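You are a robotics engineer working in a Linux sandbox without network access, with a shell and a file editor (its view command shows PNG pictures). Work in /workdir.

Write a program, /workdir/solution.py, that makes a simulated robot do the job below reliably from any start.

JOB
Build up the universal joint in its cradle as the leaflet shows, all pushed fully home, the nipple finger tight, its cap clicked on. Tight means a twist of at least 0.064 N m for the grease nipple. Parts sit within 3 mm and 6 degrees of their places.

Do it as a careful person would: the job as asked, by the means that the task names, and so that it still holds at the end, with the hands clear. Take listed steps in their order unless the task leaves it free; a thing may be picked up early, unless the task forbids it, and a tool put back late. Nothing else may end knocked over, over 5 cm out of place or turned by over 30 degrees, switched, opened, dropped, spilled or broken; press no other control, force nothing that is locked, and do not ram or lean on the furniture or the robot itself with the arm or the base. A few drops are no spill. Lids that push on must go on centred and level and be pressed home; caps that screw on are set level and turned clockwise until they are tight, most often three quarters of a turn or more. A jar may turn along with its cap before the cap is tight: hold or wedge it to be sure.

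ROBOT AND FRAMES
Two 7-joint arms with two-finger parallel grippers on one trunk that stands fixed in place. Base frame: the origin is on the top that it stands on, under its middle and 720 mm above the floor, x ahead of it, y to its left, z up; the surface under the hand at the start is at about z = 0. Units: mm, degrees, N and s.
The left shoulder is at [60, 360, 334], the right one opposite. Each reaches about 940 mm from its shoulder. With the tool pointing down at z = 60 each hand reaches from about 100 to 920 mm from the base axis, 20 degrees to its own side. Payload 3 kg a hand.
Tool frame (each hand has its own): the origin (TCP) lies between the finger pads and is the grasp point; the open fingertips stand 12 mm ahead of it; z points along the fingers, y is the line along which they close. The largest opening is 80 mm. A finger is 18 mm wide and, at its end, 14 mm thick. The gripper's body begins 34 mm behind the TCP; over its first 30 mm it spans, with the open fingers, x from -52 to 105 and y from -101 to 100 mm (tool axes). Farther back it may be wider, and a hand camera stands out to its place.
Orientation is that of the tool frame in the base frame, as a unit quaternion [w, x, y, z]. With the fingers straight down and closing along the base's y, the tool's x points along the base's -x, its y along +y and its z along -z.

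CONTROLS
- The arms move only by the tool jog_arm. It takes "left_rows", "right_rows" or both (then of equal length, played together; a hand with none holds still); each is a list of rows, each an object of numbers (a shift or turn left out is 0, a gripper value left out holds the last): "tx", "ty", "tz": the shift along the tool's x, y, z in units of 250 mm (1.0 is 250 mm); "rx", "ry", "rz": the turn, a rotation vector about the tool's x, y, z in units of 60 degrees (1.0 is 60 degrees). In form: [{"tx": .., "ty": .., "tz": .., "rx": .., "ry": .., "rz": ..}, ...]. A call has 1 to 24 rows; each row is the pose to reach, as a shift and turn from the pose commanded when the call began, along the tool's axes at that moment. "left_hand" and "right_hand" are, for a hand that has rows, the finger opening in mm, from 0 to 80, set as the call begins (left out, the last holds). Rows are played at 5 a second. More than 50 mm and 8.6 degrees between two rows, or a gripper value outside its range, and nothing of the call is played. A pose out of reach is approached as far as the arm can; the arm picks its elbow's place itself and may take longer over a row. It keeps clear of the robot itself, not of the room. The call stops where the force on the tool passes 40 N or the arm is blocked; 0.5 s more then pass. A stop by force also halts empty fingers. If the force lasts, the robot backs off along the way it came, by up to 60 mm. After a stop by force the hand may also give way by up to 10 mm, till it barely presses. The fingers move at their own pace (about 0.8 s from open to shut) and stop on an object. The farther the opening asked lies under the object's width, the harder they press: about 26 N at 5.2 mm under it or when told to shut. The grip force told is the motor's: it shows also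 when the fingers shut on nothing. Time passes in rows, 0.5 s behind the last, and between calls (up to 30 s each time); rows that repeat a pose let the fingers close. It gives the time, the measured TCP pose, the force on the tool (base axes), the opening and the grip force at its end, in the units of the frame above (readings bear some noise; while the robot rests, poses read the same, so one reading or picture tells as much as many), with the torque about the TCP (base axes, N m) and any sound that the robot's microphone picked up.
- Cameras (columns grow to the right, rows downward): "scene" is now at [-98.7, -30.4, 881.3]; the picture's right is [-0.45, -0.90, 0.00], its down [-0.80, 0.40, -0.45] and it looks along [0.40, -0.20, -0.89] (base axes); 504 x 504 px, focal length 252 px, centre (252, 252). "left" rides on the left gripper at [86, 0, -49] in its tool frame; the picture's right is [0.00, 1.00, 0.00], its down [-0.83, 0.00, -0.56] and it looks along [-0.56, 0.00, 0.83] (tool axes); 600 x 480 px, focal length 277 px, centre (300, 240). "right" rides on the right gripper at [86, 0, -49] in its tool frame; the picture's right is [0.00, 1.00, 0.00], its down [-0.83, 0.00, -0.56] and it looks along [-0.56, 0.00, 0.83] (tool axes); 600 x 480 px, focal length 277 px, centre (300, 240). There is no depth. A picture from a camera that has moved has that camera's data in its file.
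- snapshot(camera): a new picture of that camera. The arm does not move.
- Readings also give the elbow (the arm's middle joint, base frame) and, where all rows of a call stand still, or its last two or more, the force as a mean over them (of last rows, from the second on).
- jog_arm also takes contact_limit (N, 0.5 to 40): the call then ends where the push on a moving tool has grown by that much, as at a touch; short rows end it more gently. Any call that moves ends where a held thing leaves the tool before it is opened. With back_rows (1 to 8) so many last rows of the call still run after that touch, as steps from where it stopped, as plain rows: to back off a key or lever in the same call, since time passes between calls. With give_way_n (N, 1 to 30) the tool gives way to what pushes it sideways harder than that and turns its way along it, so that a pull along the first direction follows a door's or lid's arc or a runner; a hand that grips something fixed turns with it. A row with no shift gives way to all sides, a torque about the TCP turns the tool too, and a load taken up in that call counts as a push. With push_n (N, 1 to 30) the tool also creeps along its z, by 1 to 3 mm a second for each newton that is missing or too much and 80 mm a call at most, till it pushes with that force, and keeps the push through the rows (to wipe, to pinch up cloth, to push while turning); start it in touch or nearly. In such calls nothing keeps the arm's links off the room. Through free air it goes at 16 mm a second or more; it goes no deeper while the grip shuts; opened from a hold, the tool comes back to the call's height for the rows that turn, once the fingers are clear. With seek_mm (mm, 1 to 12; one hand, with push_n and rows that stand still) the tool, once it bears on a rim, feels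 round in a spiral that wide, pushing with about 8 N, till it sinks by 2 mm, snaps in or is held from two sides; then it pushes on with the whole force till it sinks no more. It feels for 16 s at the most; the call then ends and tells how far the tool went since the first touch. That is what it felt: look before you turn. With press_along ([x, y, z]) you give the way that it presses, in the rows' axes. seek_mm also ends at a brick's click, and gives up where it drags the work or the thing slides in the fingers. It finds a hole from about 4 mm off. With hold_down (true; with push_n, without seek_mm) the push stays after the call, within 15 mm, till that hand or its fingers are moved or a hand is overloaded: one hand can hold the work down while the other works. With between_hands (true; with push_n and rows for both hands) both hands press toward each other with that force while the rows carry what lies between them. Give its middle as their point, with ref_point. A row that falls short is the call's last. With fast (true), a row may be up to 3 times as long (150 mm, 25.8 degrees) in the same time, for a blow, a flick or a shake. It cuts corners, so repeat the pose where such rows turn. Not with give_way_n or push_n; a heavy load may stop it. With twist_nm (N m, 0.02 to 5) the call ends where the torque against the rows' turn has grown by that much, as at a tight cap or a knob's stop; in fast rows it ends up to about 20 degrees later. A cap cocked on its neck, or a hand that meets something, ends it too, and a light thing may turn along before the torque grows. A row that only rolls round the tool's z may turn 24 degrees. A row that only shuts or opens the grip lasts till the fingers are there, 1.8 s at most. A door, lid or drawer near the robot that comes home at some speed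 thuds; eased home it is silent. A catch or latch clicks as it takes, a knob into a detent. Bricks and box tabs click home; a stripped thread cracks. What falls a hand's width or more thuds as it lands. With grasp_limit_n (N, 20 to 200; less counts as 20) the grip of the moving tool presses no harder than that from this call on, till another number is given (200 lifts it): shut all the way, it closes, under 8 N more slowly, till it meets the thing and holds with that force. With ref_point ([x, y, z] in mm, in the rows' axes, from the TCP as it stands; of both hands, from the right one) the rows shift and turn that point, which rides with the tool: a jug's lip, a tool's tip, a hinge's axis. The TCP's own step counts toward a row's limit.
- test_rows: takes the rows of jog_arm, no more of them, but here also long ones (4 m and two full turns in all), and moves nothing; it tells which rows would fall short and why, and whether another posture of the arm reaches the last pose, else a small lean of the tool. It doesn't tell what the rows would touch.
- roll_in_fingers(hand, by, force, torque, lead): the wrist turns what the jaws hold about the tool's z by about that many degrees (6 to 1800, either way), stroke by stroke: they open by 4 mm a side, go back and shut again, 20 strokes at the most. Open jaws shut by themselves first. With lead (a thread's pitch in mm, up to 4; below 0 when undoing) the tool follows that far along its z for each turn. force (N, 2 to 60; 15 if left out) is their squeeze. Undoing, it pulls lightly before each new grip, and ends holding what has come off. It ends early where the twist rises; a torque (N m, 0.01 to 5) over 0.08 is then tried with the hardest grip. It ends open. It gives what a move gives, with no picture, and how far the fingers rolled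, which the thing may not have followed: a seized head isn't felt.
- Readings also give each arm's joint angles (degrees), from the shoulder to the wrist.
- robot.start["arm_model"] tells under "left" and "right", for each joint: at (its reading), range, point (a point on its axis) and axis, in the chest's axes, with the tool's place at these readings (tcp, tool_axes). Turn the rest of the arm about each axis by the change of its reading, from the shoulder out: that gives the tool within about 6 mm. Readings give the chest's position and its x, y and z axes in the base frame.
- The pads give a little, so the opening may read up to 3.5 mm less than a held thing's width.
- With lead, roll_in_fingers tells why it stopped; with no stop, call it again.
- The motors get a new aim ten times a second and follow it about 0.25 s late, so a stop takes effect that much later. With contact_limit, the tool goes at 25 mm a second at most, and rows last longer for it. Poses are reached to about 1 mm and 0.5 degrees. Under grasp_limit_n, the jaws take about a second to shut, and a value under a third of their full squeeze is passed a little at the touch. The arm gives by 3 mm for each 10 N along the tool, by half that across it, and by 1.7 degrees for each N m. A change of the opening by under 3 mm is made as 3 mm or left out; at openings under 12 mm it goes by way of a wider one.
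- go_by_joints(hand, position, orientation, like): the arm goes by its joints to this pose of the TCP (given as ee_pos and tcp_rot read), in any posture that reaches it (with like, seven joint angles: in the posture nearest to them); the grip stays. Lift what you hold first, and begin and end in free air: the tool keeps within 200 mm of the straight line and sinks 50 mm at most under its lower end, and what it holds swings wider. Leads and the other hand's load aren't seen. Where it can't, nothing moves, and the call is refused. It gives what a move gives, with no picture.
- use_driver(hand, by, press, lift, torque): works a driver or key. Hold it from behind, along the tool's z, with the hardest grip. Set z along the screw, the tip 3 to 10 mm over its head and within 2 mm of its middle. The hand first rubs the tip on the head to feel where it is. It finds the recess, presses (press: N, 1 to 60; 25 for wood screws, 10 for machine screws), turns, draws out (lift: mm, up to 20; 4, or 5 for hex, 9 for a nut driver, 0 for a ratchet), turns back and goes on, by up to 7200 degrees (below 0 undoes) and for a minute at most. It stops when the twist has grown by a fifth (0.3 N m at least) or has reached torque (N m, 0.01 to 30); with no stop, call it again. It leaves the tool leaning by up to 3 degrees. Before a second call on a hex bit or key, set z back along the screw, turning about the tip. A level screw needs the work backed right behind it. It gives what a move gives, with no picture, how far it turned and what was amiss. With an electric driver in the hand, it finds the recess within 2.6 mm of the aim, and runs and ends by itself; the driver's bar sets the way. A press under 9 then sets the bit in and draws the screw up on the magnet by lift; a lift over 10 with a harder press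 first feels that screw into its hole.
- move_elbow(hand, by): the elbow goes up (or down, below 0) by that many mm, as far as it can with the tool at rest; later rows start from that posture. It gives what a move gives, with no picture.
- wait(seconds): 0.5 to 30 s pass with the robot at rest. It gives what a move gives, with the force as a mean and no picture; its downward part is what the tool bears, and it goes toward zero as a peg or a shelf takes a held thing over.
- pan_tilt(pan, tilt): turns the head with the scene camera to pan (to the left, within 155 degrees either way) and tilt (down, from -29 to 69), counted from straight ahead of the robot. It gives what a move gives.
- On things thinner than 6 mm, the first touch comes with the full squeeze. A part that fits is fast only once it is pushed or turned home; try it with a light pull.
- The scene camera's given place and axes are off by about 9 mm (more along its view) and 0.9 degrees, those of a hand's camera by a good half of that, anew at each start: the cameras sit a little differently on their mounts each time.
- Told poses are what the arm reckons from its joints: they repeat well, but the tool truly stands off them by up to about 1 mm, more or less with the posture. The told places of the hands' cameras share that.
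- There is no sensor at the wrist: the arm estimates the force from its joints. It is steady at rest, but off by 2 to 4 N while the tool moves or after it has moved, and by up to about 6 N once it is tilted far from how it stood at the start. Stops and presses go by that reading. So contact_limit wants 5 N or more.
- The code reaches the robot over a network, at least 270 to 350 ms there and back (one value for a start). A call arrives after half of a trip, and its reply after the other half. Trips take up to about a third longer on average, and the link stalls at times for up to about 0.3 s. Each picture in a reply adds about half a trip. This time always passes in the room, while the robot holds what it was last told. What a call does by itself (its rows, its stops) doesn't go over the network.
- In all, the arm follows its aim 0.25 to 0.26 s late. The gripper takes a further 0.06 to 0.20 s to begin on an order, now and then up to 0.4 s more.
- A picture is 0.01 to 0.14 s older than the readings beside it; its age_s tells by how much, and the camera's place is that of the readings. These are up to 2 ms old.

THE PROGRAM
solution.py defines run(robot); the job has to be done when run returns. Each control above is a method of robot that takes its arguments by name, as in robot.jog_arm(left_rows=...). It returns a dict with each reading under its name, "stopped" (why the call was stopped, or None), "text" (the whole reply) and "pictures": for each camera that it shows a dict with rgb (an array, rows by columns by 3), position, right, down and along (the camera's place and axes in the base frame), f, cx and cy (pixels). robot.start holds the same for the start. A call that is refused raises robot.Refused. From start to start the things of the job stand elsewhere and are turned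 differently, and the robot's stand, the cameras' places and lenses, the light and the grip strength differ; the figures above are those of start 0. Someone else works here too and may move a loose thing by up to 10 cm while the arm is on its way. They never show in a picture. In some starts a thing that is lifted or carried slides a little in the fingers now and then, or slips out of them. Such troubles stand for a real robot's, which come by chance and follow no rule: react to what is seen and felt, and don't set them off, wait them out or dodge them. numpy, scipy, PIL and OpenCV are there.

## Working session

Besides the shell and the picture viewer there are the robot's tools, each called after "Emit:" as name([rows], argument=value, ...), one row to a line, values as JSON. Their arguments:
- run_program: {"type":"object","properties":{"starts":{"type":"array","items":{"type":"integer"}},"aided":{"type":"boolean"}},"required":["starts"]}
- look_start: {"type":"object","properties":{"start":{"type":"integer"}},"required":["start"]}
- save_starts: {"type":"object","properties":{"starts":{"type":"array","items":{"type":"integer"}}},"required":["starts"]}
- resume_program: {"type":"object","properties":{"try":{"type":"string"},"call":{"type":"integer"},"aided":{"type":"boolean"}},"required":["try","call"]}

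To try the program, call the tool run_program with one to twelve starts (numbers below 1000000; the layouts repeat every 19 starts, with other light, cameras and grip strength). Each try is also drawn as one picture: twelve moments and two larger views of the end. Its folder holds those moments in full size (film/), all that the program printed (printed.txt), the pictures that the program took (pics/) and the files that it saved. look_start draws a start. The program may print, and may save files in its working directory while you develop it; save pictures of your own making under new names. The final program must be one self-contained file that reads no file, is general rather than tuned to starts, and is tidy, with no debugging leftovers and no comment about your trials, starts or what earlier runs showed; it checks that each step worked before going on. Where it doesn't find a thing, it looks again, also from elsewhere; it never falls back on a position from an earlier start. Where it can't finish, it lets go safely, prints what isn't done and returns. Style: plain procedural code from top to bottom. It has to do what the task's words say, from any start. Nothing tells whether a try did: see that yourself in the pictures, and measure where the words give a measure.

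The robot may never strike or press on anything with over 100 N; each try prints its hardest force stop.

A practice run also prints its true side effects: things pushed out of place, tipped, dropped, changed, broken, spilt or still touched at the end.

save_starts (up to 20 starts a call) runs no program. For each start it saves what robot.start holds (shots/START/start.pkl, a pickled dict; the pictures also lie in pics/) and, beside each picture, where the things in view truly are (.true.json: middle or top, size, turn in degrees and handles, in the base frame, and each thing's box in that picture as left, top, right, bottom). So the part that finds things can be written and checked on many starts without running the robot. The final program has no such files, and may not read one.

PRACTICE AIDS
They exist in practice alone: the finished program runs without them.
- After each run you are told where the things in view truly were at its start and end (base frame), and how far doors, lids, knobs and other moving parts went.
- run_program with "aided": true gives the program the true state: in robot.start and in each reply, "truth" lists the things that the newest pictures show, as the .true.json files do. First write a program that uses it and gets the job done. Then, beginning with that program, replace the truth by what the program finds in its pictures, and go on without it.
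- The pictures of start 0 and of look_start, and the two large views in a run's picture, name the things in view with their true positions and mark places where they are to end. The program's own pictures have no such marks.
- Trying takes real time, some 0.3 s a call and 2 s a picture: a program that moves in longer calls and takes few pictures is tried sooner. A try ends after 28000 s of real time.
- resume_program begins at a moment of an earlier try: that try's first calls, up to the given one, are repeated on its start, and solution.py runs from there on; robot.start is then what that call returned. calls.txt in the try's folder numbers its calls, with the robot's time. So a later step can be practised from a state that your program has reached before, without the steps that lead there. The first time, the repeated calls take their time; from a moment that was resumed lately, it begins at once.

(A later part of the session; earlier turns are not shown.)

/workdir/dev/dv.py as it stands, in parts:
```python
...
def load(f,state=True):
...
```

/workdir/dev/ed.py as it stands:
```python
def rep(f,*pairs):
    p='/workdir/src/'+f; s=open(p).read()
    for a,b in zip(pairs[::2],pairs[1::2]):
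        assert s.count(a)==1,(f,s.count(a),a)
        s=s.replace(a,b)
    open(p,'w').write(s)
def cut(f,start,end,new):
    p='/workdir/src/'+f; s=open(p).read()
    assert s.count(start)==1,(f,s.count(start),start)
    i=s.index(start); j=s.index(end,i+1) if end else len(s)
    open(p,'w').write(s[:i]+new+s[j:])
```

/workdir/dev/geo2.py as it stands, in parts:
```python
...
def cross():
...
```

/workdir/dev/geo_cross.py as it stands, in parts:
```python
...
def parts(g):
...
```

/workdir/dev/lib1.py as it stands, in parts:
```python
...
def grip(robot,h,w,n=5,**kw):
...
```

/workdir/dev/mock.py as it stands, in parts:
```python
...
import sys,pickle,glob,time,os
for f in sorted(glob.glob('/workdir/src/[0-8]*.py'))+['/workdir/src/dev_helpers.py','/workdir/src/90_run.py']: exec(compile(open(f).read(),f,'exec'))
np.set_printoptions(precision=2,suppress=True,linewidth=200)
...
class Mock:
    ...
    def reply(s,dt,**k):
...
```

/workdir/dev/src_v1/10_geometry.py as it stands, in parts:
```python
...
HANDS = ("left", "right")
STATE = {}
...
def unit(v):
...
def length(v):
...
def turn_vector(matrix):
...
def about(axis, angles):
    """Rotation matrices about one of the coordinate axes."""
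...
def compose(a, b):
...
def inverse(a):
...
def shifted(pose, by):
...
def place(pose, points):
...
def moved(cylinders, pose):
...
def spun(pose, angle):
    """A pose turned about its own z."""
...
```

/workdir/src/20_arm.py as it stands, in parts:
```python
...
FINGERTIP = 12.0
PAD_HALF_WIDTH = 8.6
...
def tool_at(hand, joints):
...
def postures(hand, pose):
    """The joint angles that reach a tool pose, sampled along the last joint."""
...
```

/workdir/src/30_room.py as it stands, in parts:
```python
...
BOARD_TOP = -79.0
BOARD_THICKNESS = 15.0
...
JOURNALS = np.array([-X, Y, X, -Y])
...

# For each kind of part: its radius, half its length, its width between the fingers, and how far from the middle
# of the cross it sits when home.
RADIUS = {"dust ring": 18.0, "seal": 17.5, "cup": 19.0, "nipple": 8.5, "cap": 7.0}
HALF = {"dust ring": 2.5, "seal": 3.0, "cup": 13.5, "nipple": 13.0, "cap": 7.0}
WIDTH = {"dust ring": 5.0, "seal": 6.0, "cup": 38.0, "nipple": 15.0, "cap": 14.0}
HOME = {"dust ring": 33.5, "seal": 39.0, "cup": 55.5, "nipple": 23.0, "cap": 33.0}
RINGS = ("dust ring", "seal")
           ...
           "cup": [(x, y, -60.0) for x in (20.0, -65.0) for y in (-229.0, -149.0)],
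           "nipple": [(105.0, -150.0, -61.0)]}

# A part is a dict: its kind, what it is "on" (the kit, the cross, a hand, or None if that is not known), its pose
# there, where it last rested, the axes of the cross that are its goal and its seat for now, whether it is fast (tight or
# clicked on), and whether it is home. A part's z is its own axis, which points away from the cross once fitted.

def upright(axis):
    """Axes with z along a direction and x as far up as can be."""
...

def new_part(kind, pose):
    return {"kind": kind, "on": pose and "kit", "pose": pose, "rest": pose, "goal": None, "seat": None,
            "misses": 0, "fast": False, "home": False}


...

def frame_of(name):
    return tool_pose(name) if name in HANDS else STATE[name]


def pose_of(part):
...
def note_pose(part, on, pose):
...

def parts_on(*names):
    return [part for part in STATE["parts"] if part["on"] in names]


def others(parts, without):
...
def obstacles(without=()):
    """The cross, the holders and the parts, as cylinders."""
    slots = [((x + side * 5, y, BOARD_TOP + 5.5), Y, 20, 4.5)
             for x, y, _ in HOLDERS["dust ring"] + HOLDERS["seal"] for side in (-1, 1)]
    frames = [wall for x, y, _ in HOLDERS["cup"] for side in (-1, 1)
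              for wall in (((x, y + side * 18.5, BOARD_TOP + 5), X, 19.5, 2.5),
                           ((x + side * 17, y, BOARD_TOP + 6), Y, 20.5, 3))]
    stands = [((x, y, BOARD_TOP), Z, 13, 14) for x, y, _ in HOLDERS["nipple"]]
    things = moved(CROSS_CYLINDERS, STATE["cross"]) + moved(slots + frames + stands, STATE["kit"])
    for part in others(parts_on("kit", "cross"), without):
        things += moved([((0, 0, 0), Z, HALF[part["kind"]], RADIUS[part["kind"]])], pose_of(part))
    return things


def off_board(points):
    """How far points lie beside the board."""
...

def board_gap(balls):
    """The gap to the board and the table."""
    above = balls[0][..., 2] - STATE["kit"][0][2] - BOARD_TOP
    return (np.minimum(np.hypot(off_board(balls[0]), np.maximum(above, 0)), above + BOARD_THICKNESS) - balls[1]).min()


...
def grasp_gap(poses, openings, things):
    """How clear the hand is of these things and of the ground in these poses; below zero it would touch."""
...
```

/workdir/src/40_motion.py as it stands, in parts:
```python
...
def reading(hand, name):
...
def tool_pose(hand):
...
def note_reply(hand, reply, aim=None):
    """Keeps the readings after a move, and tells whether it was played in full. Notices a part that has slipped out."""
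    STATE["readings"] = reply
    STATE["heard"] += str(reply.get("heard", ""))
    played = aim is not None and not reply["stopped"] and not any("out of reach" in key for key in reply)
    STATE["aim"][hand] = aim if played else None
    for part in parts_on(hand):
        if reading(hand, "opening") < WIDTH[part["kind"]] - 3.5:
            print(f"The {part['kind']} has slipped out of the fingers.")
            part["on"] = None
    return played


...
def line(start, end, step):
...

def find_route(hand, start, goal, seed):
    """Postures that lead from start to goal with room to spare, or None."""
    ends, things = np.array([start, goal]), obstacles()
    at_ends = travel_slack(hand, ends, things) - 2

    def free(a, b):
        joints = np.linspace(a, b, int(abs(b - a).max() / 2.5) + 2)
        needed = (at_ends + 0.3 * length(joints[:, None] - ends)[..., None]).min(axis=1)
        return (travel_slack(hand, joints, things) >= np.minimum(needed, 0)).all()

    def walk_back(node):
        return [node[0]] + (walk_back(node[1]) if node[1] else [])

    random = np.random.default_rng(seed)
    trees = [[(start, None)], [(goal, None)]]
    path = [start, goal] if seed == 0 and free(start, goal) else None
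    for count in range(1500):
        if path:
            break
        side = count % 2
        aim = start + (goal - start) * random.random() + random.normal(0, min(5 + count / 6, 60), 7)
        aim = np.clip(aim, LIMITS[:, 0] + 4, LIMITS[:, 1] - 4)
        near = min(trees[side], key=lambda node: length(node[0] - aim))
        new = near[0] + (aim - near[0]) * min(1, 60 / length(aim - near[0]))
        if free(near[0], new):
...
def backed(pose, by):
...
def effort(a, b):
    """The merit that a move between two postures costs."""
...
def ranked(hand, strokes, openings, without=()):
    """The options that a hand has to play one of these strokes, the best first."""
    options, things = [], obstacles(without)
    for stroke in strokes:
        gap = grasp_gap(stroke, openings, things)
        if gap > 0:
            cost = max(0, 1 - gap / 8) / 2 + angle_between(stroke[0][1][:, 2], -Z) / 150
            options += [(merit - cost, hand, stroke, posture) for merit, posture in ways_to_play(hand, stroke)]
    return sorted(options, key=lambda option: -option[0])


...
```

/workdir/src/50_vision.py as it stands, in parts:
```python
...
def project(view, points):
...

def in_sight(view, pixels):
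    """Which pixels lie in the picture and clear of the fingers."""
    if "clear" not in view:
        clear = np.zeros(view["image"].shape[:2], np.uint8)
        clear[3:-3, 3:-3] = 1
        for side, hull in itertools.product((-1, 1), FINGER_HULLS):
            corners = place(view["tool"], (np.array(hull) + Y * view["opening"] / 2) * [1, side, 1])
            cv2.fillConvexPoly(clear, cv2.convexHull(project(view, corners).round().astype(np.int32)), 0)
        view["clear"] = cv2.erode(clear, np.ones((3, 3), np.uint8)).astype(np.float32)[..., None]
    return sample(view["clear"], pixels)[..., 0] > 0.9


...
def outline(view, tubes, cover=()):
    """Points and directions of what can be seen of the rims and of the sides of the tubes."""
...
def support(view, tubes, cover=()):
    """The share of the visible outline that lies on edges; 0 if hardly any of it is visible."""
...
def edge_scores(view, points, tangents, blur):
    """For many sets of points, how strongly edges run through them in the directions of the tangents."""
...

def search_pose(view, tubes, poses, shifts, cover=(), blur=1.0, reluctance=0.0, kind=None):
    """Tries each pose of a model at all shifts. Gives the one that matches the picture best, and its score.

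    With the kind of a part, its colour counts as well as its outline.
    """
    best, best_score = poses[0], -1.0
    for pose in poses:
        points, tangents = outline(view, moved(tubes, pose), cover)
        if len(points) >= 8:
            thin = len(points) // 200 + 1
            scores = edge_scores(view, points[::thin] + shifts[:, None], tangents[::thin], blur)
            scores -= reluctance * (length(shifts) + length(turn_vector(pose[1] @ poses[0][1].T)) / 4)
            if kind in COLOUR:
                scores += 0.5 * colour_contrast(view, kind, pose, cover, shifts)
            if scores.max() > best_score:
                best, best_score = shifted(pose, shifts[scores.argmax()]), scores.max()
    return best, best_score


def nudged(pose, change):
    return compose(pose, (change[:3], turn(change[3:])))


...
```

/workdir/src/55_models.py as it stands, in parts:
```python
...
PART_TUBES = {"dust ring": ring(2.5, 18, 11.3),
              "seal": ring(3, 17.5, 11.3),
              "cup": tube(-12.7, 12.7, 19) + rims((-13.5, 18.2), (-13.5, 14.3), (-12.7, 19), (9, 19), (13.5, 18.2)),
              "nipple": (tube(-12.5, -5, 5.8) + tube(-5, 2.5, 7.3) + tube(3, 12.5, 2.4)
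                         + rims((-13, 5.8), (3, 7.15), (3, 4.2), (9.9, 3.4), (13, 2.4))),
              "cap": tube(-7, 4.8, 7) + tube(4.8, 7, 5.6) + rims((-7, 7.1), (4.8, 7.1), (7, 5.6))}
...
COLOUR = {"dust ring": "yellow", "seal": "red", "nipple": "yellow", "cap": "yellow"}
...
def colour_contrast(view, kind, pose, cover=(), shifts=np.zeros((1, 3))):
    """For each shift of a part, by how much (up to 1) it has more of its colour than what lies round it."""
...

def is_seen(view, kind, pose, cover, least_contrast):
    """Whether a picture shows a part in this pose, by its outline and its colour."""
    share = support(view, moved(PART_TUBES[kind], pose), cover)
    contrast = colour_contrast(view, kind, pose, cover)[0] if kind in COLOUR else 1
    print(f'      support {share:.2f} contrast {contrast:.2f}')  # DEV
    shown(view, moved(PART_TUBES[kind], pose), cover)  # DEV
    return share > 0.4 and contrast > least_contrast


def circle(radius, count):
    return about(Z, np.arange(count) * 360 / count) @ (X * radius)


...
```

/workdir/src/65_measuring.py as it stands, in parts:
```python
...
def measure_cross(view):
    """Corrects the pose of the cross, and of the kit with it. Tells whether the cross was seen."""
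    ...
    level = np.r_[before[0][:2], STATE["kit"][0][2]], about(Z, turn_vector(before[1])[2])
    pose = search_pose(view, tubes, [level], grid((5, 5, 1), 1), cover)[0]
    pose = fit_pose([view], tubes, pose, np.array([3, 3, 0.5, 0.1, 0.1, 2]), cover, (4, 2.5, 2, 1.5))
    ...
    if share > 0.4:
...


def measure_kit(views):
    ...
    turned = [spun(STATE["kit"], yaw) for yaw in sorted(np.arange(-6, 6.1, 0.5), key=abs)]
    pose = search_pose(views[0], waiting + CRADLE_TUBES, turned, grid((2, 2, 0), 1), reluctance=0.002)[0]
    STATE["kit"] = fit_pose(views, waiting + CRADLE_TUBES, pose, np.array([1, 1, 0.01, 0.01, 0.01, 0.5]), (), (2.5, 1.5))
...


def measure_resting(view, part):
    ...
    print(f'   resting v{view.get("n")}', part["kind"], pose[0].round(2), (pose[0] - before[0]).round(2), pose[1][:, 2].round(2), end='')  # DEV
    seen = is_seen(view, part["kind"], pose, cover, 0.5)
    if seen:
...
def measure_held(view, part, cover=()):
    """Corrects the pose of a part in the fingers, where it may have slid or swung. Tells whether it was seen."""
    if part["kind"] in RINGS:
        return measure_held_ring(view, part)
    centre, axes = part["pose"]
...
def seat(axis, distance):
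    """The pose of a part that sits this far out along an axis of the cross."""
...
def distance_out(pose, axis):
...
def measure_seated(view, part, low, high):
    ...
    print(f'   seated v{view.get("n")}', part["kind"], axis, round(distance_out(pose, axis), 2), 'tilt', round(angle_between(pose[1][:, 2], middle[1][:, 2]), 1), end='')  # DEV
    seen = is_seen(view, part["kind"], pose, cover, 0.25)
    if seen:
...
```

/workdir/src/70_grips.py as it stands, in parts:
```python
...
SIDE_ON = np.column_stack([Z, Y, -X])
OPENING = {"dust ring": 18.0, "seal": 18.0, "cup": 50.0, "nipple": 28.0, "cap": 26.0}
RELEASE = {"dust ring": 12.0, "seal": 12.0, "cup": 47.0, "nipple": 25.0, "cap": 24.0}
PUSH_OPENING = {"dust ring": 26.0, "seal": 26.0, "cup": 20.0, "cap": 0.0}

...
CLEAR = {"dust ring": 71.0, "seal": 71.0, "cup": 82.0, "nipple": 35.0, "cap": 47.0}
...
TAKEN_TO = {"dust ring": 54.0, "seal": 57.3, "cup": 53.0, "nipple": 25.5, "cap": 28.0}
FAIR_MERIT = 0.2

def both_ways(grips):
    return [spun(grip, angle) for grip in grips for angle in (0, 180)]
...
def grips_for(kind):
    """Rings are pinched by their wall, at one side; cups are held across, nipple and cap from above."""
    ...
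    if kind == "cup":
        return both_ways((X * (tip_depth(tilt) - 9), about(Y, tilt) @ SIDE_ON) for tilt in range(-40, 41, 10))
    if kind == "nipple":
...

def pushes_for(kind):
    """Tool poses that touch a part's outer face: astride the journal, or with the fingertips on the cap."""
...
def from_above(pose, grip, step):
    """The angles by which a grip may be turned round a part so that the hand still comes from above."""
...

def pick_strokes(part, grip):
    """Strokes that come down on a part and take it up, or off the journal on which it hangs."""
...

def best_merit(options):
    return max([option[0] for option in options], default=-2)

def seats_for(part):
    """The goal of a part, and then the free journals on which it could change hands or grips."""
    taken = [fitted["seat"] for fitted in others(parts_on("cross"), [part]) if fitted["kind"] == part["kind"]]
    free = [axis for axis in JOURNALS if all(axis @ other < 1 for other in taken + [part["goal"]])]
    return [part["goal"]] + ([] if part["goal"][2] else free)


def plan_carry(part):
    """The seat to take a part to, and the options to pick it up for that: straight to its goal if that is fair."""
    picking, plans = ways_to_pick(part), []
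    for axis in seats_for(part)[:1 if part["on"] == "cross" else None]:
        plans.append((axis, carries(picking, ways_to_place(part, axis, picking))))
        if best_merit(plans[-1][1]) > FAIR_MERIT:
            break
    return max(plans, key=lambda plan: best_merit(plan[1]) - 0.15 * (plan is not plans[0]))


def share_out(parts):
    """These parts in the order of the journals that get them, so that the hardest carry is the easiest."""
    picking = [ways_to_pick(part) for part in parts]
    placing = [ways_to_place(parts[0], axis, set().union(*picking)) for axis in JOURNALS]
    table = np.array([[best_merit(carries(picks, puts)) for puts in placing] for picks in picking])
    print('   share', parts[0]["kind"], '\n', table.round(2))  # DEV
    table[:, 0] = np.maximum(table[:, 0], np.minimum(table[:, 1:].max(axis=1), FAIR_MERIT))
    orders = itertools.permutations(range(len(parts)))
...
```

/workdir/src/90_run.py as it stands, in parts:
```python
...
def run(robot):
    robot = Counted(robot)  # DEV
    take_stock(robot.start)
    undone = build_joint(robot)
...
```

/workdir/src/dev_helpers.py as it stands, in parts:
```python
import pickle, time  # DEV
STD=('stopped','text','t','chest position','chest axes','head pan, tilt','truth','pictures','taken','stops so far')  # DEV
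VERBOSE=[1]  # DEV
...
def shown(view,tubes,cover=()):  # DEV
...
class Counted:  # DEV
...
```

```bash
cd /workdir; sed -n 396,410p runs/025_start22/printed.txt | cut -c1-250; echo; sed -n 382,396p runs/025_start26/printed.txt | cut -c1-250; echo;  sed -n 385,398p runs/025_start35/printed.txt | cut -c1-250; grep -l "passed its limit" runs/025_*/printed.txt; echo; grep -n -B14 "taken to 78\|taken to 75" runs/025_start{19,34}/printed.txt | cut -c1-230
```

```text
   begin left merit 1.10 at [ 264.8 -412.8   40.5] z [-0.   -0.26 -0.97] x [ 1. -0. -0.]
   goq r 559.7 [409.9, -178.4, 415.2] e [0.0, -0.5, -0.1, 0.4] F [-0.3, -2.3, 0.3] op 47.6 0.0 J [33, -22, 0, 128, -11, 87, -12] 0  
   goq r 561.5 [288.1, -299.0, 645.9] e [-0.0, 0.0, -0.1, 0.4] F [0.3, 0.8, 0.2] op 47.6 0.0 J [14, -45, 0, 110, 0, 115, 0] 0  
   goq l 564.0 [610.3, 253.4, 378.5] e [-0.5, 1.2, -0.4, 0.1] F [-1.6, 0.3, -0.7] op 47.4 0.0 J [3, -1, 10, 113, -8, 66, -30] 3  
   goq l 566.4 [613.7, 5.0, 295.8] e [0.0, 1.7, -0.1, 0.1] F [-2.4, 0.3, -0.7] op 47.4 0.1 J [20, 19, 16, 101, -16, 57, -50] 1  
   goq l 568.0 [488.0, -235.0, 197.5] e [0.1, 1.1, -0.4, 0.4] F [-0.7, 1.9, -1.0] op 47.4 0.1 J [36, 38, 23, 88, -23, 48, -71] 0  
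   goq l 569.6 [264.8, -395.4, 98.4] e [-0.1, 1.8, -0.0, 0.3] F [-1.0, 1.0, -0.8] op 47.4 0.0 J [52, 58, 31, 77, -32, 39, -90] 1  
   resting v69 cup [ 265.99 -414.22   34.11] [ 1.18  0.23 -0.07] [ 1.   -0.01 -0.  ]      support 0.74 contrast 1.00
   jog l 575.3 [265.9, -412.1, 40.3] e [-0.1, 0.4, -0.1, 0.1] F [-1.8, 1.5, -0.5] op 50.4 0.1 J [55, 67, 29, 67, -33, 39, -92]   
   jog l 576.8 [266.0, -412.5, 40.5] e [-0.0, 0.0, 0.1, 0.5] F [0.3, 1.7, 1.8] op 37.2 37.4 J [55, 68, 29, 66, -33, 40, -92]   stopped in row 2 (left hand): the force on the tool passed its limit a
   jog l 579.0 [266.1, -411.5, 150.6] e [-0.3, 1.0, 0.2, 0.6] F [0.2, 0.6, -3.4] op 37.2 37.3 J [52, 56, 33, 72, -30, 45, -93]   
STEP cup [1. 0. 0.] [1. 0. 0.] left 579.0 calls 284
   begin left merit 0.96 at [ 412.  -186.6  100.9] z [ 0.    0.01 -1.  ] x [ 1.   -0.01  0.  ]
   goq l 581.4 [472.4, -339.4, 292.0] e [-1.4, -0.8, -0.4, 0.2] F [-0.2, 1.1, -2.8] op 37.2 37.3 J [46, 40, 18, 77, -17, 39, -111] 1  
   goq l 583.9 [412.1, -188.2, 141.1] e [0.1, -1.2, 0.2, 0.4] F [-1.2, 1.4, -2.2] op 37.2 37.0 J [55, 31, 3, 104, -3, 46, -121] 0  

   begin left merit 1.10 at [ 264.7 -414.7   40.6] z [-0.   -0.26 -0.97] x [ 1. -0. -0.]
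   goq r 548.3 [409.3, -178.9, 414.6] e [-0.3, -0.4, -0.0, 0.3] F [-0.9, -0.8, -2.7] op 47.8 0.0 J [31, -22, 2, 128, -11, 87, -12] 0  
   goq r 550.0 [287.8, -299.9, 645.3] e [-0.1, -0.8, -0.4, 0.4] F [-0.2, 0.9, -0.8] op 47.8 0.1 J [16, -45, 0, 110, 0, 115, 0] 0  
   goq l 552.3 [610.7, 251.2, 379.0] e [-0.2, -0.1, 0.0, 0.1] F [0.3, 1.7, 1.1] op 47.3 0.0 J [3, 0, 10, 113, -8, 66, -30] 3  
   goq l 554.7 [613.6, 2.3, 296.7] e [-0.2, 0.6, 0.5, 0.2] F [-0.7, 1.4, 2.8] op 47.3 0.0 J [20, 19, 16, 100, -16, 58, -50] 1  
   goq l 557.1 [488.3, -237.4, 197.8] e [0.6, 0.7, -0.5, 0.2] F [-0.2, -1.0, 1.6] op 47.3 0.1 J [36, 39, 23, 88, -24, 48, -71] 0  
   goq l 558.7 [265.4, -398.8, 98.2] e [0.6, 0.4, -0.3, 0.2] F [-1.2, 0.3, 0.5] op 47.3 0.0 J [52, 58, 31, 76, -32, 40, -91] 1  
   resting v67 cup [ 265.07 -414.41   34.32] [0.38 2.02 0.02] [ 1.    0.   -0.01]      support 0.69 contrast 1.00
   jog l 563.6 [265.3, -412.9, 40.6] e [0.2, -0.2, 0.0, 0.1] F [-2.2, 0.9, 2.9] op 50.4 0.0 J [55, 67, 29, 67, -33, 39, -92]   
   jog l 565.1 [265.6, -412.2, 41.5] e [0.5, 0.5, 0.9, 0.1] F [-2.4, 1.5, 2.5] op 37.2 28.5 J [55, 67, 29, 67, -33, 39, -92]   stopped in row 1 (left hand): the force on the tool passed its limit a
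   jog l 567.4 [266.4, -412.1, 150.6] e [0.4, 0.6, 0.0, 0.1] F [-1.1, 0.7, -1.1] op 37.2 29.5 J [52, 56, 33, 71, -30, 46, -92]   
STEP cup [1. 0. 0.] [1. 0. 0.] left 567.4 calls 274
   begin left merit 0.96 at [ 412.7 -186.9  101. ] z [ 0. -0. -1.] x [ 1. -0.  0.]
   goq l 569.9 [473.4, -339.9, 292.9] e [-0.7, -0.8, -0.4, 0.3] F [-2.7, -0.2, 1.2] op 37.2 28.8 J [46, 40, 18, 77, -17, 39, -112] 1  
   goq l 572.6 [412.4, -187.0, 141.1] e [-0.3, -0.1, 0.1, 0.2] F [-2.3, 0.0, 1.3] op 37.2 29.2 J [54, 31, 3, 104, -2, 45, -121] 0  

   jog l 514.7 [271.9, -106.6, 155.2] e [-0.2, 0.9, -1.2, 0.1] F [-0.2, 0.0, -1.7] op 47.3 0.0 J [41, 9, 24, 149, 7, -2, -35]   
   cross v64 [ 278.99 -187.4    93.84] [ 0.02 -0.   -0.62] 0.75
   seated v64 cup [0. 1. 0.] 56.54 tilt 0.7      support 0.89 contrast 1.00
STEP cup [1. 0. 0.] None kit 514.7 calls 265
   begin left merit 0.55 at [ 213.2 -414.4   42.9] z [-0.34 -0.24 -0.91] x [ 0.94 -0.09 -0.33]
   goq l 518.8 [379.9, -357.5, 292.5] e [-0.7, -0.2, -0.4, 0.3] F [0.8, 2.2, -0.3] op 47.3 0.0 J [40, 34, 29, 95, -1, 18, -80] 0  
   goq l 520.6 [234.0, -400.5, 97.9] e [0.2, -0.7, 0.6, 0.2] F [0.3, 0.5, -0.1] op 47.3 0.1 J [50, 62, 35, 71, -8, 47, -111] 1  
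   resting v65 cup [ 214.07 -415.43   34.64] [0.9  1.22 0.14] [ 1.   -0.   -0.01]      support 0.82 contrast 1.00
   jog l 525.3 [214.2, -412.7, 43.2] e [0.0, 0.5, 0.2, 0.1] F [0.6, -0.5, -0.1] op 50.4 0.2 J [54, 69, 34, 65, -9, 45, -111]   
   jog l 526.7 [214.3, -412.4, 43.4] e [0.1, 0.8, 0.4, 0.4] F [0.5, 1.3, 0.3] op 36.7 35.7 J [54, 69, 33, 65, -9, 45, -111]   stopped in row 1 (left hand): the force on the tool passed its limit a
   jog l 529.0 [214.8, -412.7, 152.7] e [-0.5, 0.5, -0.3, 0.2] F [1.0, -0.3, -2.2] op 36.7 35.9 J [51, 58, 37, 69, -8, 51, -108]   
STEP cup [1. 0. 0.] [1. 0. 0.] left 529.0 calls 272
   begin left merit 0.81 at [ 361.1 -188.3  103.1] z [-0.34  0.01 -0.94] x [ 0.94 -0.01 -0.34]
   goq l 530.6 [443.3, -339.1, 276.1] e [0.7, 0.4, 0.6, 0.3] F [0.4, -0.2, -1.6] op 36.7 36.1 J [46, 42, 18, 73, 5, 50, -126] 0  
runs/025_start22/printed.txt
runs/025_start26/printed.txt
runs/025_start35/printed.txt

runs/025_start19/printed.txt-373-   jog l 518.2 [218.0, -335.7, 41.8] e [-0.1, -0.3, 0.1, 0.1] F [0.1, 1.8, 0.7] op 49.8 0.0 J [64, 61, 14, 67, 5, 66, -109]   
runs/025_start19/printed.txt-374-   jog l 519.9 [218.0, -335.7, 41.7] e [-0.1, -0.3, -0.0, 0.1] F [0.0, 2.1, 0.8] op 37.3 36.7 J [64, 61, 14, 67, 5, 66, -109]   
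runs/025_start19/printed.txt-375-   jog l 522.1 [217.3, -335.4, 151.4] e [-0.1, 0.0, -0.3, 0.1] F [-0.5, 1.0, -1.9] op 37.3 36.0 J [63, 51, 16, 69, 5, 74, -107]   
runs/025_start19/printed.txt-376-STEP cup [0. 1. 0.] [0. 1. 0.] left 522.1 calls 262
runs/025_start19/printed.txt-377-   begin left merit 0.83 at [ 281.8 -104.4  100.9] z [ 0.12 -0.34 -0.93] x [ 0.06  0.94 -0.34]
runs/025_start19/printed.txt-378-   goq l 524.2 [295.9, -305.5, 250.5] e [0.4, 0.3, 0.9, 0.2] F [0.2, -0.5, -2.7] op 37.3 36.8 J [55, 27, 16, 99, 7, 42, -75] 0  
runs/025_start19/printed.txt-379-   goq l 526.1 [359.2, -201.4, 339.7] e [-0.0, 0.3, 0.2, 0.1] F [-0.5, -0.6, -3.0] op 37.3 36.9 J [47, 3, 15, 129, 9, 11, -44] 1  
runs/025_start19/printed.txt-380-   goq l 527.9 [276.4, -90.6, 137.7] e [-0.7, 0.1, -0.5, 0.1] F [0.0, 0.5, -2.7] op 37.3 36.3 J [45, 10, 18, 150, -1, -1, -29] 0  
runs/025_start19/printed.txt-381-   held v66 cup [ 0.55  0.08 -0.13] [ 0.  -0.8  0. ]  0.52
runs/025_start19/printed.txt-382-   cross v66 [ 281.08 -185.88   93.97] [-0.01 -0.02 -0.88] 0.84
runs/025_start19/printed.txt-383-   jog l 532.3 [280.5, -104.5, 100.1] e [-0.8, 0.1, -0.9, 0.3] F [0.3, -0.1, -2.2] op 37.3 37.1 J [56, 18, 7, 146, -5, -4, -25]   
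runs/025_start19/printed.txt-384-   cross v67 [ 281.05 -185.41   93.61] [-0.05 -0.   -0.91] 0.78
runs/025_start19/printed.txt-385-   held v67 cup [ 0.52  0.14 -0.34] [-0.  -0.4 -0. ]  0.75
runs/025_start19/printed.txt-386-   jog l 535.7 [280.7, -108.4, 100.4] e [-0.1, 25.4, 0.0, 0.2] F [0.6, 1.7, -0.7] op 37.3 36.7 J [56, 18, 7, 146, -5, -4, -25]   stopped in row 6 (left hand): the force on the tool changed by as mu
runs/025_start19/printed.txt:387:   taken to 78.35 
--
runs/025_start34/printed.txt-402-   jog r 507.4 [263.5, -516.4, 43.6] e [-0.3, 0.9, -0.3, 0.3] F [0.2, -0.1, 1.5] op 36.5 36.7 J [74, -29, -118, 155, -42, 55, -5]   
runs/025_start34/printed.txt-403-   jog r 509.7 [264.3, -516.7, 153.8] e [0.2, 0.6, -0.1, 0.2] F [-1.5, -0.6, -1.5] op 36.5 36.8 J [33, -28, -72, 157, -30, 72, -12]   
runs/025_start34/printed.txt-404-STEP cup [0. 1. 0.] [0. 1. 0.] right 509.7 calls 274
runs/025_start34/printed.txt-405-   begin right merit 0.74 at [ 330.3 -205.4  102.2] z [-0.22 -0.5  -0.84] x [ 0.14 -0.87  0.48]
runs/025_start34/printed.txt-406-   goq r 511.1 [382.1, -499.8, 203.7] e [0.5, 0.4, 0.0, 0.2] F [-1.7, -1.0, -1.1] op 36.5 36.9 J [40, -23, -61, 149, -28, 66, -22] 1  
runs/025_start34/printed.txt-407-   goq r 513.2 [487.8, -413.5, 257.2] e [-0.7, -1.1, -0.2, 0.2] F [-1.7, -0.9, -0.7] op 36.5 36.7 J [42, -15, -45, 141, -23, 59, -34] 1  
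runs/025_start34/printed.txt-408-   goq r 515.3 [438.4, -274.1, 198.1] e [0.5, -1.0, 0.2, 0.2] F [-1.8, -1.1, -0.5] op 36.5 36.3 J [52, -7, -34, 145, -20, 60, -39] 1  
runs/025_start34/printed.txt-409-   goq r 516.9 [338.6, -186.0, 135.2] e [-0.3, -0.6, -0.6, 0.2] F [0.4, -2.1, 0.7] op 36.5 36.8 J [62, 2, -23, 149, -16, 60, -44] 1  
runs/025_start34/printed.txt-410-   held v64 cup [-2.35  0.02  1.46] [ 0.1  0.2 -0.1] SLID 0.95
runs/025_start34/printed.txt-411-   cross v64 [ 329.96 -286.24   94.62] [-0.01 -0.01  0.68] 0.82
runs/025_start34/printed.txt-412-   jog r 521.8 [332.0, -206.2, 105.8] e [0.1, -0.4, 0.4, 0.2] F [-1.4, -1.1, 1.8] op 36.5 36.2 J [61, 4, -24, 152, -17, 54, -44]   
runs/025_start34/printed.txt-413-   cross v65 [ 330.24 -286.4    94.56] [ 0.09 -0.13  0.82] 0.73
runs/025_start34/printed.txt-414-   held v65 cup [ 0.09  0.05 -0.08] [ 0. -0. -0.]  0.94
runs/025_start34/printed.txt-415-   jog r 525.5 [332.3, -212.9, 104.8] e [-0.1, 22.1, -0.5, 0.1] F [0.3, 1.1, -1.6] op 36.5 36.3 J [60, 4, -24, 153, -18, 54, -44]   stopped in row 9 (right hand): the force on the tool changed by a
runs/025_start34/printed.txt:416:   taken to 75.07 
```

```bash
cd /workdir; cp -r src dev/src_v2; cat > /tmp/e.py <<'EOF'
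exec(open('/workdir/dev/ed.py').read())

# ---- room
rep('30_room.py',
'''# For each kind of part: its radius, half its length, its width between the fingers, and how far from the middle
# of the cross it sits when home.''',
'''# For each kind of part: its radius, half its length, its width across, and how far from the middle of the cross
# it sits when home.''',
'WIDTH = {"dust ring": 5.0, "seal": 6.0,', 'WIDTH = {"dust ring": 36.0, "seal": 35.0,',
'''           "nipple": [(105.0, -150.0, -61.0)]}
''','''           "nipple": [(105.0, -150.0, -61.0)],
           "cap": []}
FREE_SPOTS = [(110.0, 60.0, BOARD_TOP), (110.0, -70.0, BOARD_TOP), (-70.0, 85.0, BOARD_TOP)]
''',
'''# A part is a dict: its kind, what it is "on" (the kit, the cross, a hand, or None if that is not known), its pose
# there, where it last rested, the axes of the cross that are its goal and its seat for now, whether it is fast (tight or
# clicked on), and whether it is home. A part's z is its own axis, which points away from the cross once fitted.''',
'''# A part is a dict: its kind, what it is "on" (the kit, the cross, a hand, or None if it is lost), its pose there,
# the axes of the cross that are its goal and its seat for now, how often it would not go on, whether it is fast
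# (tight or clicked on), and whether it is home. A part's z is its own axis, which points away from the cross.''')
cut('30_room.py','def new_part(','def frame_of','''def holder_poses(kind):
    return [(np.array(centre), about(Z, 30) if kind == "nipple" else upright(X)) for centre in HOLDERS[kind]]


def list_parts():
    """All parts in the order of the leaflet. The cap has no holder, so it has yet to be found."""
    return [{"kind": kind, "on": "kit" if HOLDERS[kind] else None, "pose": pose, "goal": None, "seat": None,
             "misses": 0, "fast": False, "home": False}
            for kind in HOLDERS for pose in holder_poses(kind) or [(X * 20, np.eye(3))]]


''')
rep('30_room.py',
'''    return tool_pose(name) if name in HANDS else STATE[name]
''','''    return tool_pose(name) if name in HANDS else STATE[name or "kit"]
''',
'''def parts_on(*names):''','''def note_lost(part):
    """A lost part keeps the pose in which it was last known."""
    note_pose(part, None, pose_of(part))
    part.update(home=False, fast=False)


def is_pinch(grip):
    """Whether the fingers close along the axis of the part."""
    return abs(grip[1][2, 1]) > 0.7


def width_in(kind, grip):
    return 2 * HALF[kind] if is_pinch(grip) else WIDTH[kind]


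def parts_on(*names):''',
'''        things += moved([((0, 0, 0), Z, HALF[part["kind"]], RADIUS[part["kind"]])], pose_of(part))
    return things
''','''        shape = [((0, 0, 0), Z, HALF[part["kind"]], RADIUS[part["kind"]])]
        things += moved(NIPPLE_CYLINDERS if part["kind"] == "nipple" else shape, pose_of(part))
    return things
''',
'''
# For each kind of part:''','''NIPPLE_CYLINDERS = [((0, 0, -5.25), Z, 7.75, 8.5), ((0, 0, 0), Z, 13, 4)]

# For each kind of part:''',
'''def board_gap(balls):''','''def on_ground(points):
    """The points of the board or the table under these."""
    level = STATE["kit"][0][2] + BOARD_TOP - BOARD_THICKNESS * (off_board(points) > 0)
    return points + np.multiply.outer(level - points[..., 2], Z)


def resting_poses(kind, spot, pitches, step):
    """Poses in which a part touches the ground at a spot, with its axis pitched from the upright by these angles."""
    return [(spot + Z * (HALF[kind] * abs(axis[2]) + WIDTH[kind] / 2 * length(axis[:2])), upright(axis))
            for pitch in pitches
            for axis in about(Z, np.arange(0, 360, step if pitch % 180 else 360)) @ about(Y, pitch) @ Z]


def board_gap(balls):''')

# ---- motion
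rep('40_motion.py',
'''        if reading(hand, "opening") < WIDTH[part["kind"]] - 3.5:
            print(f"The {part['kind']} has slipped out of the fingers.")
            part["on"] = None
''','''        narrow = reading(hand, "opening") < width_in(part["kind"], inverse(part["pose"])) - 6 and not is_pinch(inverse(part["pose"]))
        if narrow or reading(hand, "opening") < 1.5 or "left the tool" in str(reply["stopped"]):
            print(f"The {part['kind']} has slipped out of the fingers.")
            note_lost(part)
''',
'''def find_route(hand, start, goal, seed):''','''def arches(hand, start, goal):
    """Simple paths between two postures, the lowest first."""
    yield [start, goal]
    for height, shares in itertools.product((20, 40, 70, 110), ([0.5], [0.2, 0.8])):
        path = []
        for joints in start + np.outer(shares, goal - start):
            found = postures(hand, shifted(tool_at(hand, joints), Z * height))
            path.append(found[length(found - joints).argmin()] if len(found) else joints)
        yield [start] + path + [goal]


def find_route(hand, start, goal, seed):''',
'''    path = [start, goal] if seed == 0 and free(start, goal) else None
''','''    path = next((arch for arch in arches(hand, start, goal) if seed == 0 and all(map(free, arch, arch[1:]))), None)
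''',
'''        gap = grasp_gap(stroke, openings, things)
''','''        gap = grasp_gap(stroke[:2], openings, things)
        if gap > 0:
            gap = grasp_gap([pose for a, b in zip(stroke, stroke[1:]) for pose in line(a, b, 12)], openings, things)
''')
rep('40_motion.py','''        narrow = reading(hand, "opening") < width_in(part["kind"], inverse(part["pose"])) - 6 and not is_pinch(inverse(part["pose"]))
        if narrow or reading(hand, "opening") < 1.5 or "left the tool" in str(reply["stopped"]):
''','''        empty = reading(hand, "opening") < 0.4 * width_in(part["kind"], inverse(part["pose"]))
        if empty or "left the tool" in str(reply["stopped"]):
''')

# ---- vision
cut('50_vision.py','def search_pose(','def nudged','''def search_pose(views, tubes, poses, shifts, cover=(), blur=1.0, reluctance=0.0, kind=None):
    """Tries each pose of a model at all shifts. Gives the one that matches the pictures best, and its score.

    With the kind of a part, its colour counts as well as its outline.
    """
    best, best_score = poses[0], -1.0
    for pose in poses:
        scores = -reluctance * (length(shifts) + length(turn_vector(pose[1] @ poses[0][1].T)) / 4)
        for view in views:
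            points, tangents = outline(view, moved(tubes, pose), cover)
            if len(points) < 8:
                scores -= 1
                continue
            thin = len(points) // 200 + 1
            scores += edge_scores(view, points[::thin] + shifts[:, None], tangents[::thin], blur)
            if kind in COLOUR:
                scores += 0.5 * colour_contrast(view, kind, pose, cover, shifts)
        if scores.max() > best_score:
            best, best_score = shifted(pose, shifts[scores.argmax()]), scores.max()
    return best, best_score


''')
rep('50_vision.py','''def in_sight(view, pixels):''','''def fill_hull(mask, view, corners, value):
    pixels = np.clip(project(view, corners), -9999, 9999)
    cv2.fillConvexPoly(mask, cv2.convexHull(pixels.round().astype(np.int32)), value)


def in_sight(view, pixels):''',
'''            corners = place(view["tool"], (np.array(hull) + Y * view["opening"] / 2) * [1, side, 1])
            cv2.fillConvexPoly(clear, cv2.convexHull(project(view, corners).round().astype(np.int32)), 0)
''','''            fill_hull(clear, view, place(view["tool"], (np.array(hull) + Y * view["opening"] / 2) * [1, side, 1]), 0)
''')
import re
for f in ('60_finding.py','65_measuring.py'):
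    p='/workdir/src/'+f; s=open(p).read()
    s=s.replace('search_pose(view,','search_pose([view],').replace('search_pose(views[0],','search_pose(views[:1],')
    open(p,'w').write(s)
rep('55_models.py','''    return share > 0.4 and contrast > least_contrast''','''    return share > (0.4 if kind in COLOUR else 0.5) and contrast > least_contrast''')
rep('65_measuring.py','is_seen(view, part["kind"], pose, cover, 0.5)','is_seen(view, part["kind"], pose, cover, 0.4)',
 'is_seen(view, part["kind"], pose, cover, 0.25)','is_seen(view, part["kind"], pose, cover, 0.15)',
 '''    if part["kind"] in RINGS:
        return measure_held_ring''','''    if is_pinch(inverse(part["pose"])):
        return measure_held_ring''')
rep('dev_helpers.py','import pickle, time  # DEV\n','''import pickle, time, builtins  # DEV
LOG=[None]  # DEV
def to_log():  # DEV
    LOG[0]=open('log.txt','a',buffering=1)  # DEV
def print(*a,**k):  # DEV
    if LOG[0]: builtins.print(*a,**k,file=LOG[0])  # DEV
    if not LOG[0] or str(a[0]).startswith(('The ','Not ','END','LOST','TEST')): builtins.print(*a,**k)  # DEV
''')
rep('90_run.py','    robot = Counted(robot)  # DEV\n','    robot = Counted(robot); to_log()  # DEV\n')
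EOF
python3 /tmp/e.py; grep -n "left the tool" runs/025_start*/printed.txt | cut -c1-260; grep -h "seated" runs/025_*/printed.txt | grep " cup " | awk '{print $(NF-2)}' | sort -n | tr '\n' ' '; ls start0 start0/pics
```

```text
runs/025_start26/printed.txt:495:   goq l 797.8 [434.3, -260.5, 270.2] e [104.2, -73.5, 83.4, 14.0] F [-1.7, -1.7, 2.5] op 0.0 20.4 J [55, 27, 5, 94, -3, 45, -178] 19 {'heard': 'thud', 'stopped (left hand)': 'the held thing left the tool; the commanded pose is
runs/025_start29/printed.txt:44:   goq l 56.0 [433.1, -144.8, 176.4] e [-12.1, 79.1, -86.1, 74.9] F [-1.2, -0.5, 3.1] op 0.0 22.6 J [52, 24, 3, 110, -9, 45, -60] 69 {'heard': 'thud', 'stopped (left hand)': 'the held thing left the tool; the commanded pose is n
runs/025_start29/printed.txt:79:   jog l 90.5 [254.4, -108.7, 137.1] e [-1.0, 0.0, -13.1, 0.2] F [0.0, -0.9, 0.8] op 0.0 25.1 J [71, 12, -3, 136, 2, 32, -25]   stopped in row 7 (left hand): the held thing left the tool; the comman
runs/025_start29/printed.txt:298:   jog l 389.9 [312.4, -29.3, 149.9] e [0.1, 0.2, 0.3, 0.2] F [-1.0, 0.4, -0.2] op 0.0 24.8 J [52, 4, 5, 145, -1, 31, -32]   stopped in row 7 (left hand): the held thing left the tool; the comman
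runs/025_start33/printed.txt:119:   jog l 162.4 [387.5, -210.7, 110.5] e [3.0, -0.5, 0.6, 0.1] F [0.7, 0.0, 0.8] op 0.0 27.8 J [58, 35, 2, 102, -2, 43, -29]   stopped in row 18 (left hand): the held thing left the tool; the comma
runs/025_start35/printed.txt:42:   jog l 56.6 [320.1, -58.8, 108.2] e [0.3, 0.7, -41.7, 0.1] F [0.8, 0.6, -0.5] op 0.0 28.1 J [59, 14, -1, 139, 0, 26, -32]   stopped in row 6 (left hand): the held thing left the tool; the comman
runs/025_start35/printed.txt:87:   goq l 107.4 [271.8, -102.3, 144.8] e [-30.1, 12.8, 3.2, 25.4] F [0.7, -0.4, -1.2] op 0.0 27.9 J [69, 11, -4, 136, 2, 34, 38] 22 {'heard': 'thud', 'stopped (left hand)': 'the held thing left the tool; the commanded pose is now
0.34 0.36 0.39 0.41 0.45 0.47 0.50 0.50 0.58 0.66 0.69 0.73 0.75 0.75 0.75 0.76 0.77 0.77 0.77 0.77 0.78 0.78 0.78 0.78 0.78 0.78 0.79 0.79 0.79 0.79 0.79 0.79 0.79 0.79 0.80 0.80 0.80 0.80 0.80 0.80 0.80 0.81 0.81 0.81 0.81 0.81 0.81 0.81 0.81 0.81 0.82 0.82 0.82 0.82 0.82 0.82 0.82 0.82 0.82 0.82 0.82 0.82 0.83 0.83 0.83 0.83 0.83 0.83 0.83 0.83 0.83 0.83 0.83 0.83 0.83 0.83 0.83 0.83 0.83 0.83 0.83 0.84 0.84 0.84 0.84 0.84 0.84 0.84 0.84 0.84 0.84 0.84 0.84 0.84 0.84 0.84 0.85 0.85 0.85 0.85 0.85 0.85 0.85 0.85 0.85 0.85 0.85 0.85 0.85 0.85 0.85 0.85 0.85 0.86 0.86 0.86 0.86 0.86 0.86 0.86 0.86 0.86 0.86 0.86 0.86 0.86 0.86 0.86 0.86 0.86 0.86 0.86 0.87 0.87 0.87 0.87 0.87 0.87 0.87 0.87 0.87 0.87 0.87 0.87 0.87 0.87 0.87 0.87 0.87 0.88 0.88 0.88 0.88 0.88 0.88 0.88 0.88 0.88 0.88 0.88 0.88 0.88 0.88 0.88 0.88 0.88 0.88 0.88 0.89 0.89 0.89 0.89 0.89 0.89 0.89 0.90 0.90 0.90 0.90 0.90 0.90 0.90 0.90 0.91 0.91 0.91 0.91 0.91 0.91 0.91 0.92 0.92 0.92 0.92 0.92 0.92 0.93 0.93 0.93 0.93 0.94 0.95 0.95 0.95 0.95 0.95 0.96 0.96 0.97 0.97 0.97 0.97 0.98 start0:
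pics

start0/pics:
000_left.json
000_left.png
000_right.json
000_right.png
000_scene.json
000_scene.png
```

```bash
cd /workdir; cat > /tmp/e.py <<'EOF'
exec(open('/workdir/dev/ed.py').read())
cut('55_models.py','def is_seen(','def circle','''def is_seen(view, kind, pose, cover, least):
    """Whether a picture shows a part in this pose: by its outline, and by this much of its colour if it has one."""
    share = support(view, moved(PART_TUBES[kind], pose), cover)
    evidence = colour_contrast(view, kind, pose, cover)[0] if kind in COLOUR else share
    print(f'      support {share:.2f} contrast {evidence:.2f}')  # DEV
    shown(view, moved(PART_TUBES[kind], pose), cover)  # DEV
    return share > 0.4 and evidence > least


''')
rep('65_measuring.py','is_seen(view, part["kind"], pose, cover, 0.15)','is_seen(view, part["kind"], pose, cover, 0.15 if part["kind"] in COLOUR else 0.62)')

# ---- grips
rep('70_grips.py','''OPENING = {"dust ring": 18.0, "seal": 18.0, "cup": 50.0, "nipple": 28.0, "cap": 26.0}
RELEASE = {"dust ring": 12.0, "seal": 12.0, "cup": 47.0, "nipple": 25.0, "cap": 24.0}
''','',
'for tilt in range(-40, 41, 10))','for tilt in range(-40, 1, 10))',
'''def both_ways(grips):''','''def openings(kind, grip):
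    """How far the fingers are opened to take a part, to let it go, and while they hold it."""
    width = width_in(kind, grip)
    return width + 12.5, 12.0 if is_pinch(grip) else width + 9.5, width


def both_ways(grips):''',
'''def pushes_for(kind):''','''def stray_grips(part):
    """Grips across a part that lies anyhow, as low as the ground allows, with the tool upright or leaning."""
    centre, axes = pose_of(part)
    low = centre - Z * min(7, centre[2] - on_ground(centre)[2] - 0.8)
    grasps = []
    for side, lean in itertools.product((-axes[:, 1], axes[:, 1]), (0, 25, 35, 43, 50)):
        ahead = unit(np.cross(side, Z))
        tool = np.column_stack([-ahead, np.cross(Z, ahead), -Z]) @ about(Y, -lean)
        # The lower corner of the fingertips comes under the middle of a ring, and short of it on thicker parts.
        short = 0 if part["kind"] in RINGS and lean else 2 * PAD_HALF_WIDTH * np.cos(np.radians(lean)) - 8
        grasps.append((low - ahead * short - tool @ (PAD_HALF_WIDTH, 0, FINGERTIP), tool))
    return both_ways(compose(inverse((centre, axes)), grasp) for grasp in grasps[:5 if abs(axes[2, 2]) > 0.98 else 10])


def pushes_for(kind):''')
cut('70_grips.py','def pick_strokes(','def best_merit','''def pick_strokes(kind, pose, grip):
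    """Strokes that come down on a resting part and take it up."""
    strokes = []
    for angle in from_above(pose, grip, 60 if kind == "nipple" else 7.5 if kind == "cup" else 15):
        # A hand that leans sideways takes a cup higher up, to keep its lower finger off the frame.
        rise = min(13.5 * abs(np.sin(np.radians(angle))), 3.5) if kind == "cup" and abs(pose[1][2, 2]) < 0.5 else 0
        grasp = compose(spun(pose, angle), shifted(grip, X * rise))
        free = shifted(grasp, Z * 20)
        strokes.append([backed(grasp, 60), grasp, free, backed(free, 55)])
    return strokes


def seat_strokes(axis, grip, outer, inner):
    """Strokes that come down beside a seat and then go in along it. The hand does not lean in over the cross."""
    strokes = []
    for angle in from_above(seat(axis, 0), grip, 30 if axis[2] else 15) if grip[1][2, 2] < 0.12 else []:
        start, end = (compose(spun(seat(axis, distance), angle), grip) for distance in (outer, inner))
        strokes.append([backed(start, 40), start, end, backed(end, 60)])
    return strokes


def free_rests(part):
    """Groups of poses in which a part may be set down, the better first: free holders, then free spots."""
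    kind = part["kind"]
    holders = [compose(STATE["kit"], (centre, axes @ about(X, flip)))
               for centre, axes in holder_poses(kind) for flip in (0, 180)[:1 + (kind != "nipple")]]
    spots = place(STATE["kit"], FREE_SPOTS)
    taken = [pose_of(other)[0] for other in others(parts_on("kit"), [part])]
    for rests in [holders] + [[rest for spot in spots for rest in resting_poses(kind, spot, [pitch], 90)]
                              for pitch in (0, 90, 110, 180)]:
        yield [rest for rest in rests if all(length(rest[0] - centre) > 30 for centre in taken)]


def place_options(hand, part, axis, grip):
    """The options to put a part on a seat or, without an axis, to set it down."""
    kind, fingers = part["kind"], openings(part["kind"], grip)[1:]
    if axis is not None:
        return ranked(hand, seat_strokes(axis, grip, CLEAR[kind], max(TAKEN_TO[kind], HOME[kind])), fingers, [part])
    for rank, rests in enumerate(free_rests(part)):
        strokes = [[shifted(pose, Z * 3) for pose in stroke[:2]]
                   for rest in rests for stroke in pick_strokes(kind, rest, grip)]
        options = ranked(hand, strokes, fingers, [part])
        if options:
            return [(merit - rank / 2, *rest) for merit, *rest in options]
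    return []


def ways_to_pick(part, grips):
    """For each hand and grip that can take a part from where it rests or hangs, the options to do so."""
    kind, pose, ways = part["kind"], pose_of(part), {}
    for hand, (number, grip) in itertools.product(HANDS, enumerate(grips)):
        if part["on"] == "cross":
            distance = distance_out(pose, part["seat"])
            strokes = [stroke[::-1] for stroke in seat_strokes(part["seat"], grip, CLEAR[kind], distance)]
        else:
            strokes = pick_strokes(kind, pose, grip)
        options = ranked(hand, strokes, openings(kind, grip)[::2], [part])
        if options:
            ways[hand, number] = options[:10]
    return ways


def ways_to_place(part, axis, grips, holds):
    """For each of these hands and grips, the options to put a part down."""
    return {(hand, number): place_options(hand, part, axis, grips[number])[:10] for hand, number in holds}


def carries(picking, placing):
    """The options to pick a part up, each rated together with the best way to put it down afterwards."""
    return [(max(min(merit, put[0]) + (merit + put[0]) / 5 - effort(posture, put[3]) for put in placing[hold]),
             hand, stroke, posture)
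            for hold in picking if placing[hold] for merit, hand, stroke, posture in picking[hold]]


''')
cut('70_grips.py','def seats_for(','def share_out','''def seats_for(part):
    """The goal of a part, then the free journals on which it could change hands or grips, then None for the board."""
    taken = [fitted["seat"] for fitted in others(parts_on("cross"), [part]) if fitted["kind"] == part["kind"]]
    free = [axis for axis in JOURNALS if all(axis @ other < 1 for other in taken + [part["goal"]])]
    return [part["goal"]] + ([] if part["goal"][2] else free) + [None]


def plan_carry(part):
    """The seat to take a part to, and the options to pick it up for that: straight to its goal if that is fair."""
    hanging, plans = part["on"] == "cross", []
    for grips, drawback in [(grips_for(part["kind"]), 0), (stray_grips(part), 0.2)][:2 - hanging]:
        picking = ways_to_pick(part, grips)
        for axis in seats_for(part)[:1 if hanging else -1 if drawback == 0 else None]:
            options = carries(picking, ways_to_place(part, axis, grips, picking))
            if best_merit(options) > FAIR_MERIT:
                return axis, options
            detour = 0 if axis is part["goal"] else 0.5 if axis is None else 0.15
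            plans.append((best_merit(options) - drawback - detour if options else -9, axis, options))
        if max(plan[0] for plan in plans) > -0.2:
            break
    return max(plans, key=lambda plan: plan[0])[1:]


''')
rep('70_grips.py','''    picking = [ways_to_pick(part) for part in parts]
    placing = [ways_to_place(parts[0], axis, set().union(*picking)) for axis in JOURNALS]
''','''    grips = grips_for(parts[0]["kind"])
    picking = [ways_to_pick(part, grips) for part in parts]
    placing = [ways_to_place(parts[0], axis, grips, set().union(*picking)) for axis in JOURNALS]
''')
EOF
python3 /tmp/e.py; cat > /tmp/t.py <<'EOF'
exec(open('/workdir/dev/dv.py').read())
v=load('/workdir/runs/025_start35/v017.pkl')
for t in (-40,0,40): print(t,(about(Y,t)@SIDE_ON)[:,2])
p=STATE['parts'][0]; note_pose(p,'kit',resting_poses('dust ring',np.array([240,-112,15.]),[0],90)[0])
for g in stray_grips(p)[::2]:
    w=compose(pose_of(p),g); print(g[0],g[1][:,2],g[1][:,0],np.linalg.det(g[1]).round(2),place(w,[(8.6,0,12),(-8.6,0,12)]).ravel())
EOF
python3 /tmp/t.py; grep -h -A1 "^STEP cup.* \(left\|right\) " runs/025_*/printed.txt | grep -v '^--' | paste - - | sed 's/  */ /g' | python3 -c "
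import sys,re,numpy as np
r=[]
for l in sys.stdin:
    a=[np.array(x.split(),float) for x in re.findall(r'\[([^\]]*)\]',l)]
    if len(a)>=4: r.append(round(np.degrees(np.arcsin(a[1]@a[3]))))
print(sorted(r))"
```

```text
-40 [-0.77  0.   -0.64]
0 [-1.  0.  0.]
40 [-0.77  0.    0.64]
[ 0.6   0.   10.51] [ 0.  0. -1.] [ 1. -0. -0.] 1.0 [ 249.2  -112.     16.01  232.   -112.     16.01]
[-2.72  0.   13.02] [-0.42  0.   -0.91] [ 0.91  0.   -0.42] 1.0 [ 240.   -112.     16.01  224.41 -112.     23.27]
[-0.16  0.   13.27] [-0.57  0.   -0.82] [ 0.82  0.   -0.57] 1.0 [ 240.   -112.     16.01  225.91 -112.     25.87]
[ 1.89  0.   13.15] [-0.68  0.   -0.73] [ 0.73  0.   -0.68] 1.0 [ 240.   -112.     16.01  227.42 -112.     27.74]
[ 3.66  0.   12.81] [-0.77  0.   -0.64] [ 0.64  0.   -0.77] 1.0 [ 240.   -112.     16.01  228.94 -112.     29.18]
[-31, -31, -31, -31, -30, -30, -30, -30, -30, -30, -30, -30, -30, -30, -30, -30, -30, -30, -30, -30, -30, -29, -20, -20, -20, -20, -20, -20, -20, -19, -10, 0, 0, 0, 0, 0, 0, 0, 0, 0, 0, 0, 0, 0, 0, 10, 10, 20]
```

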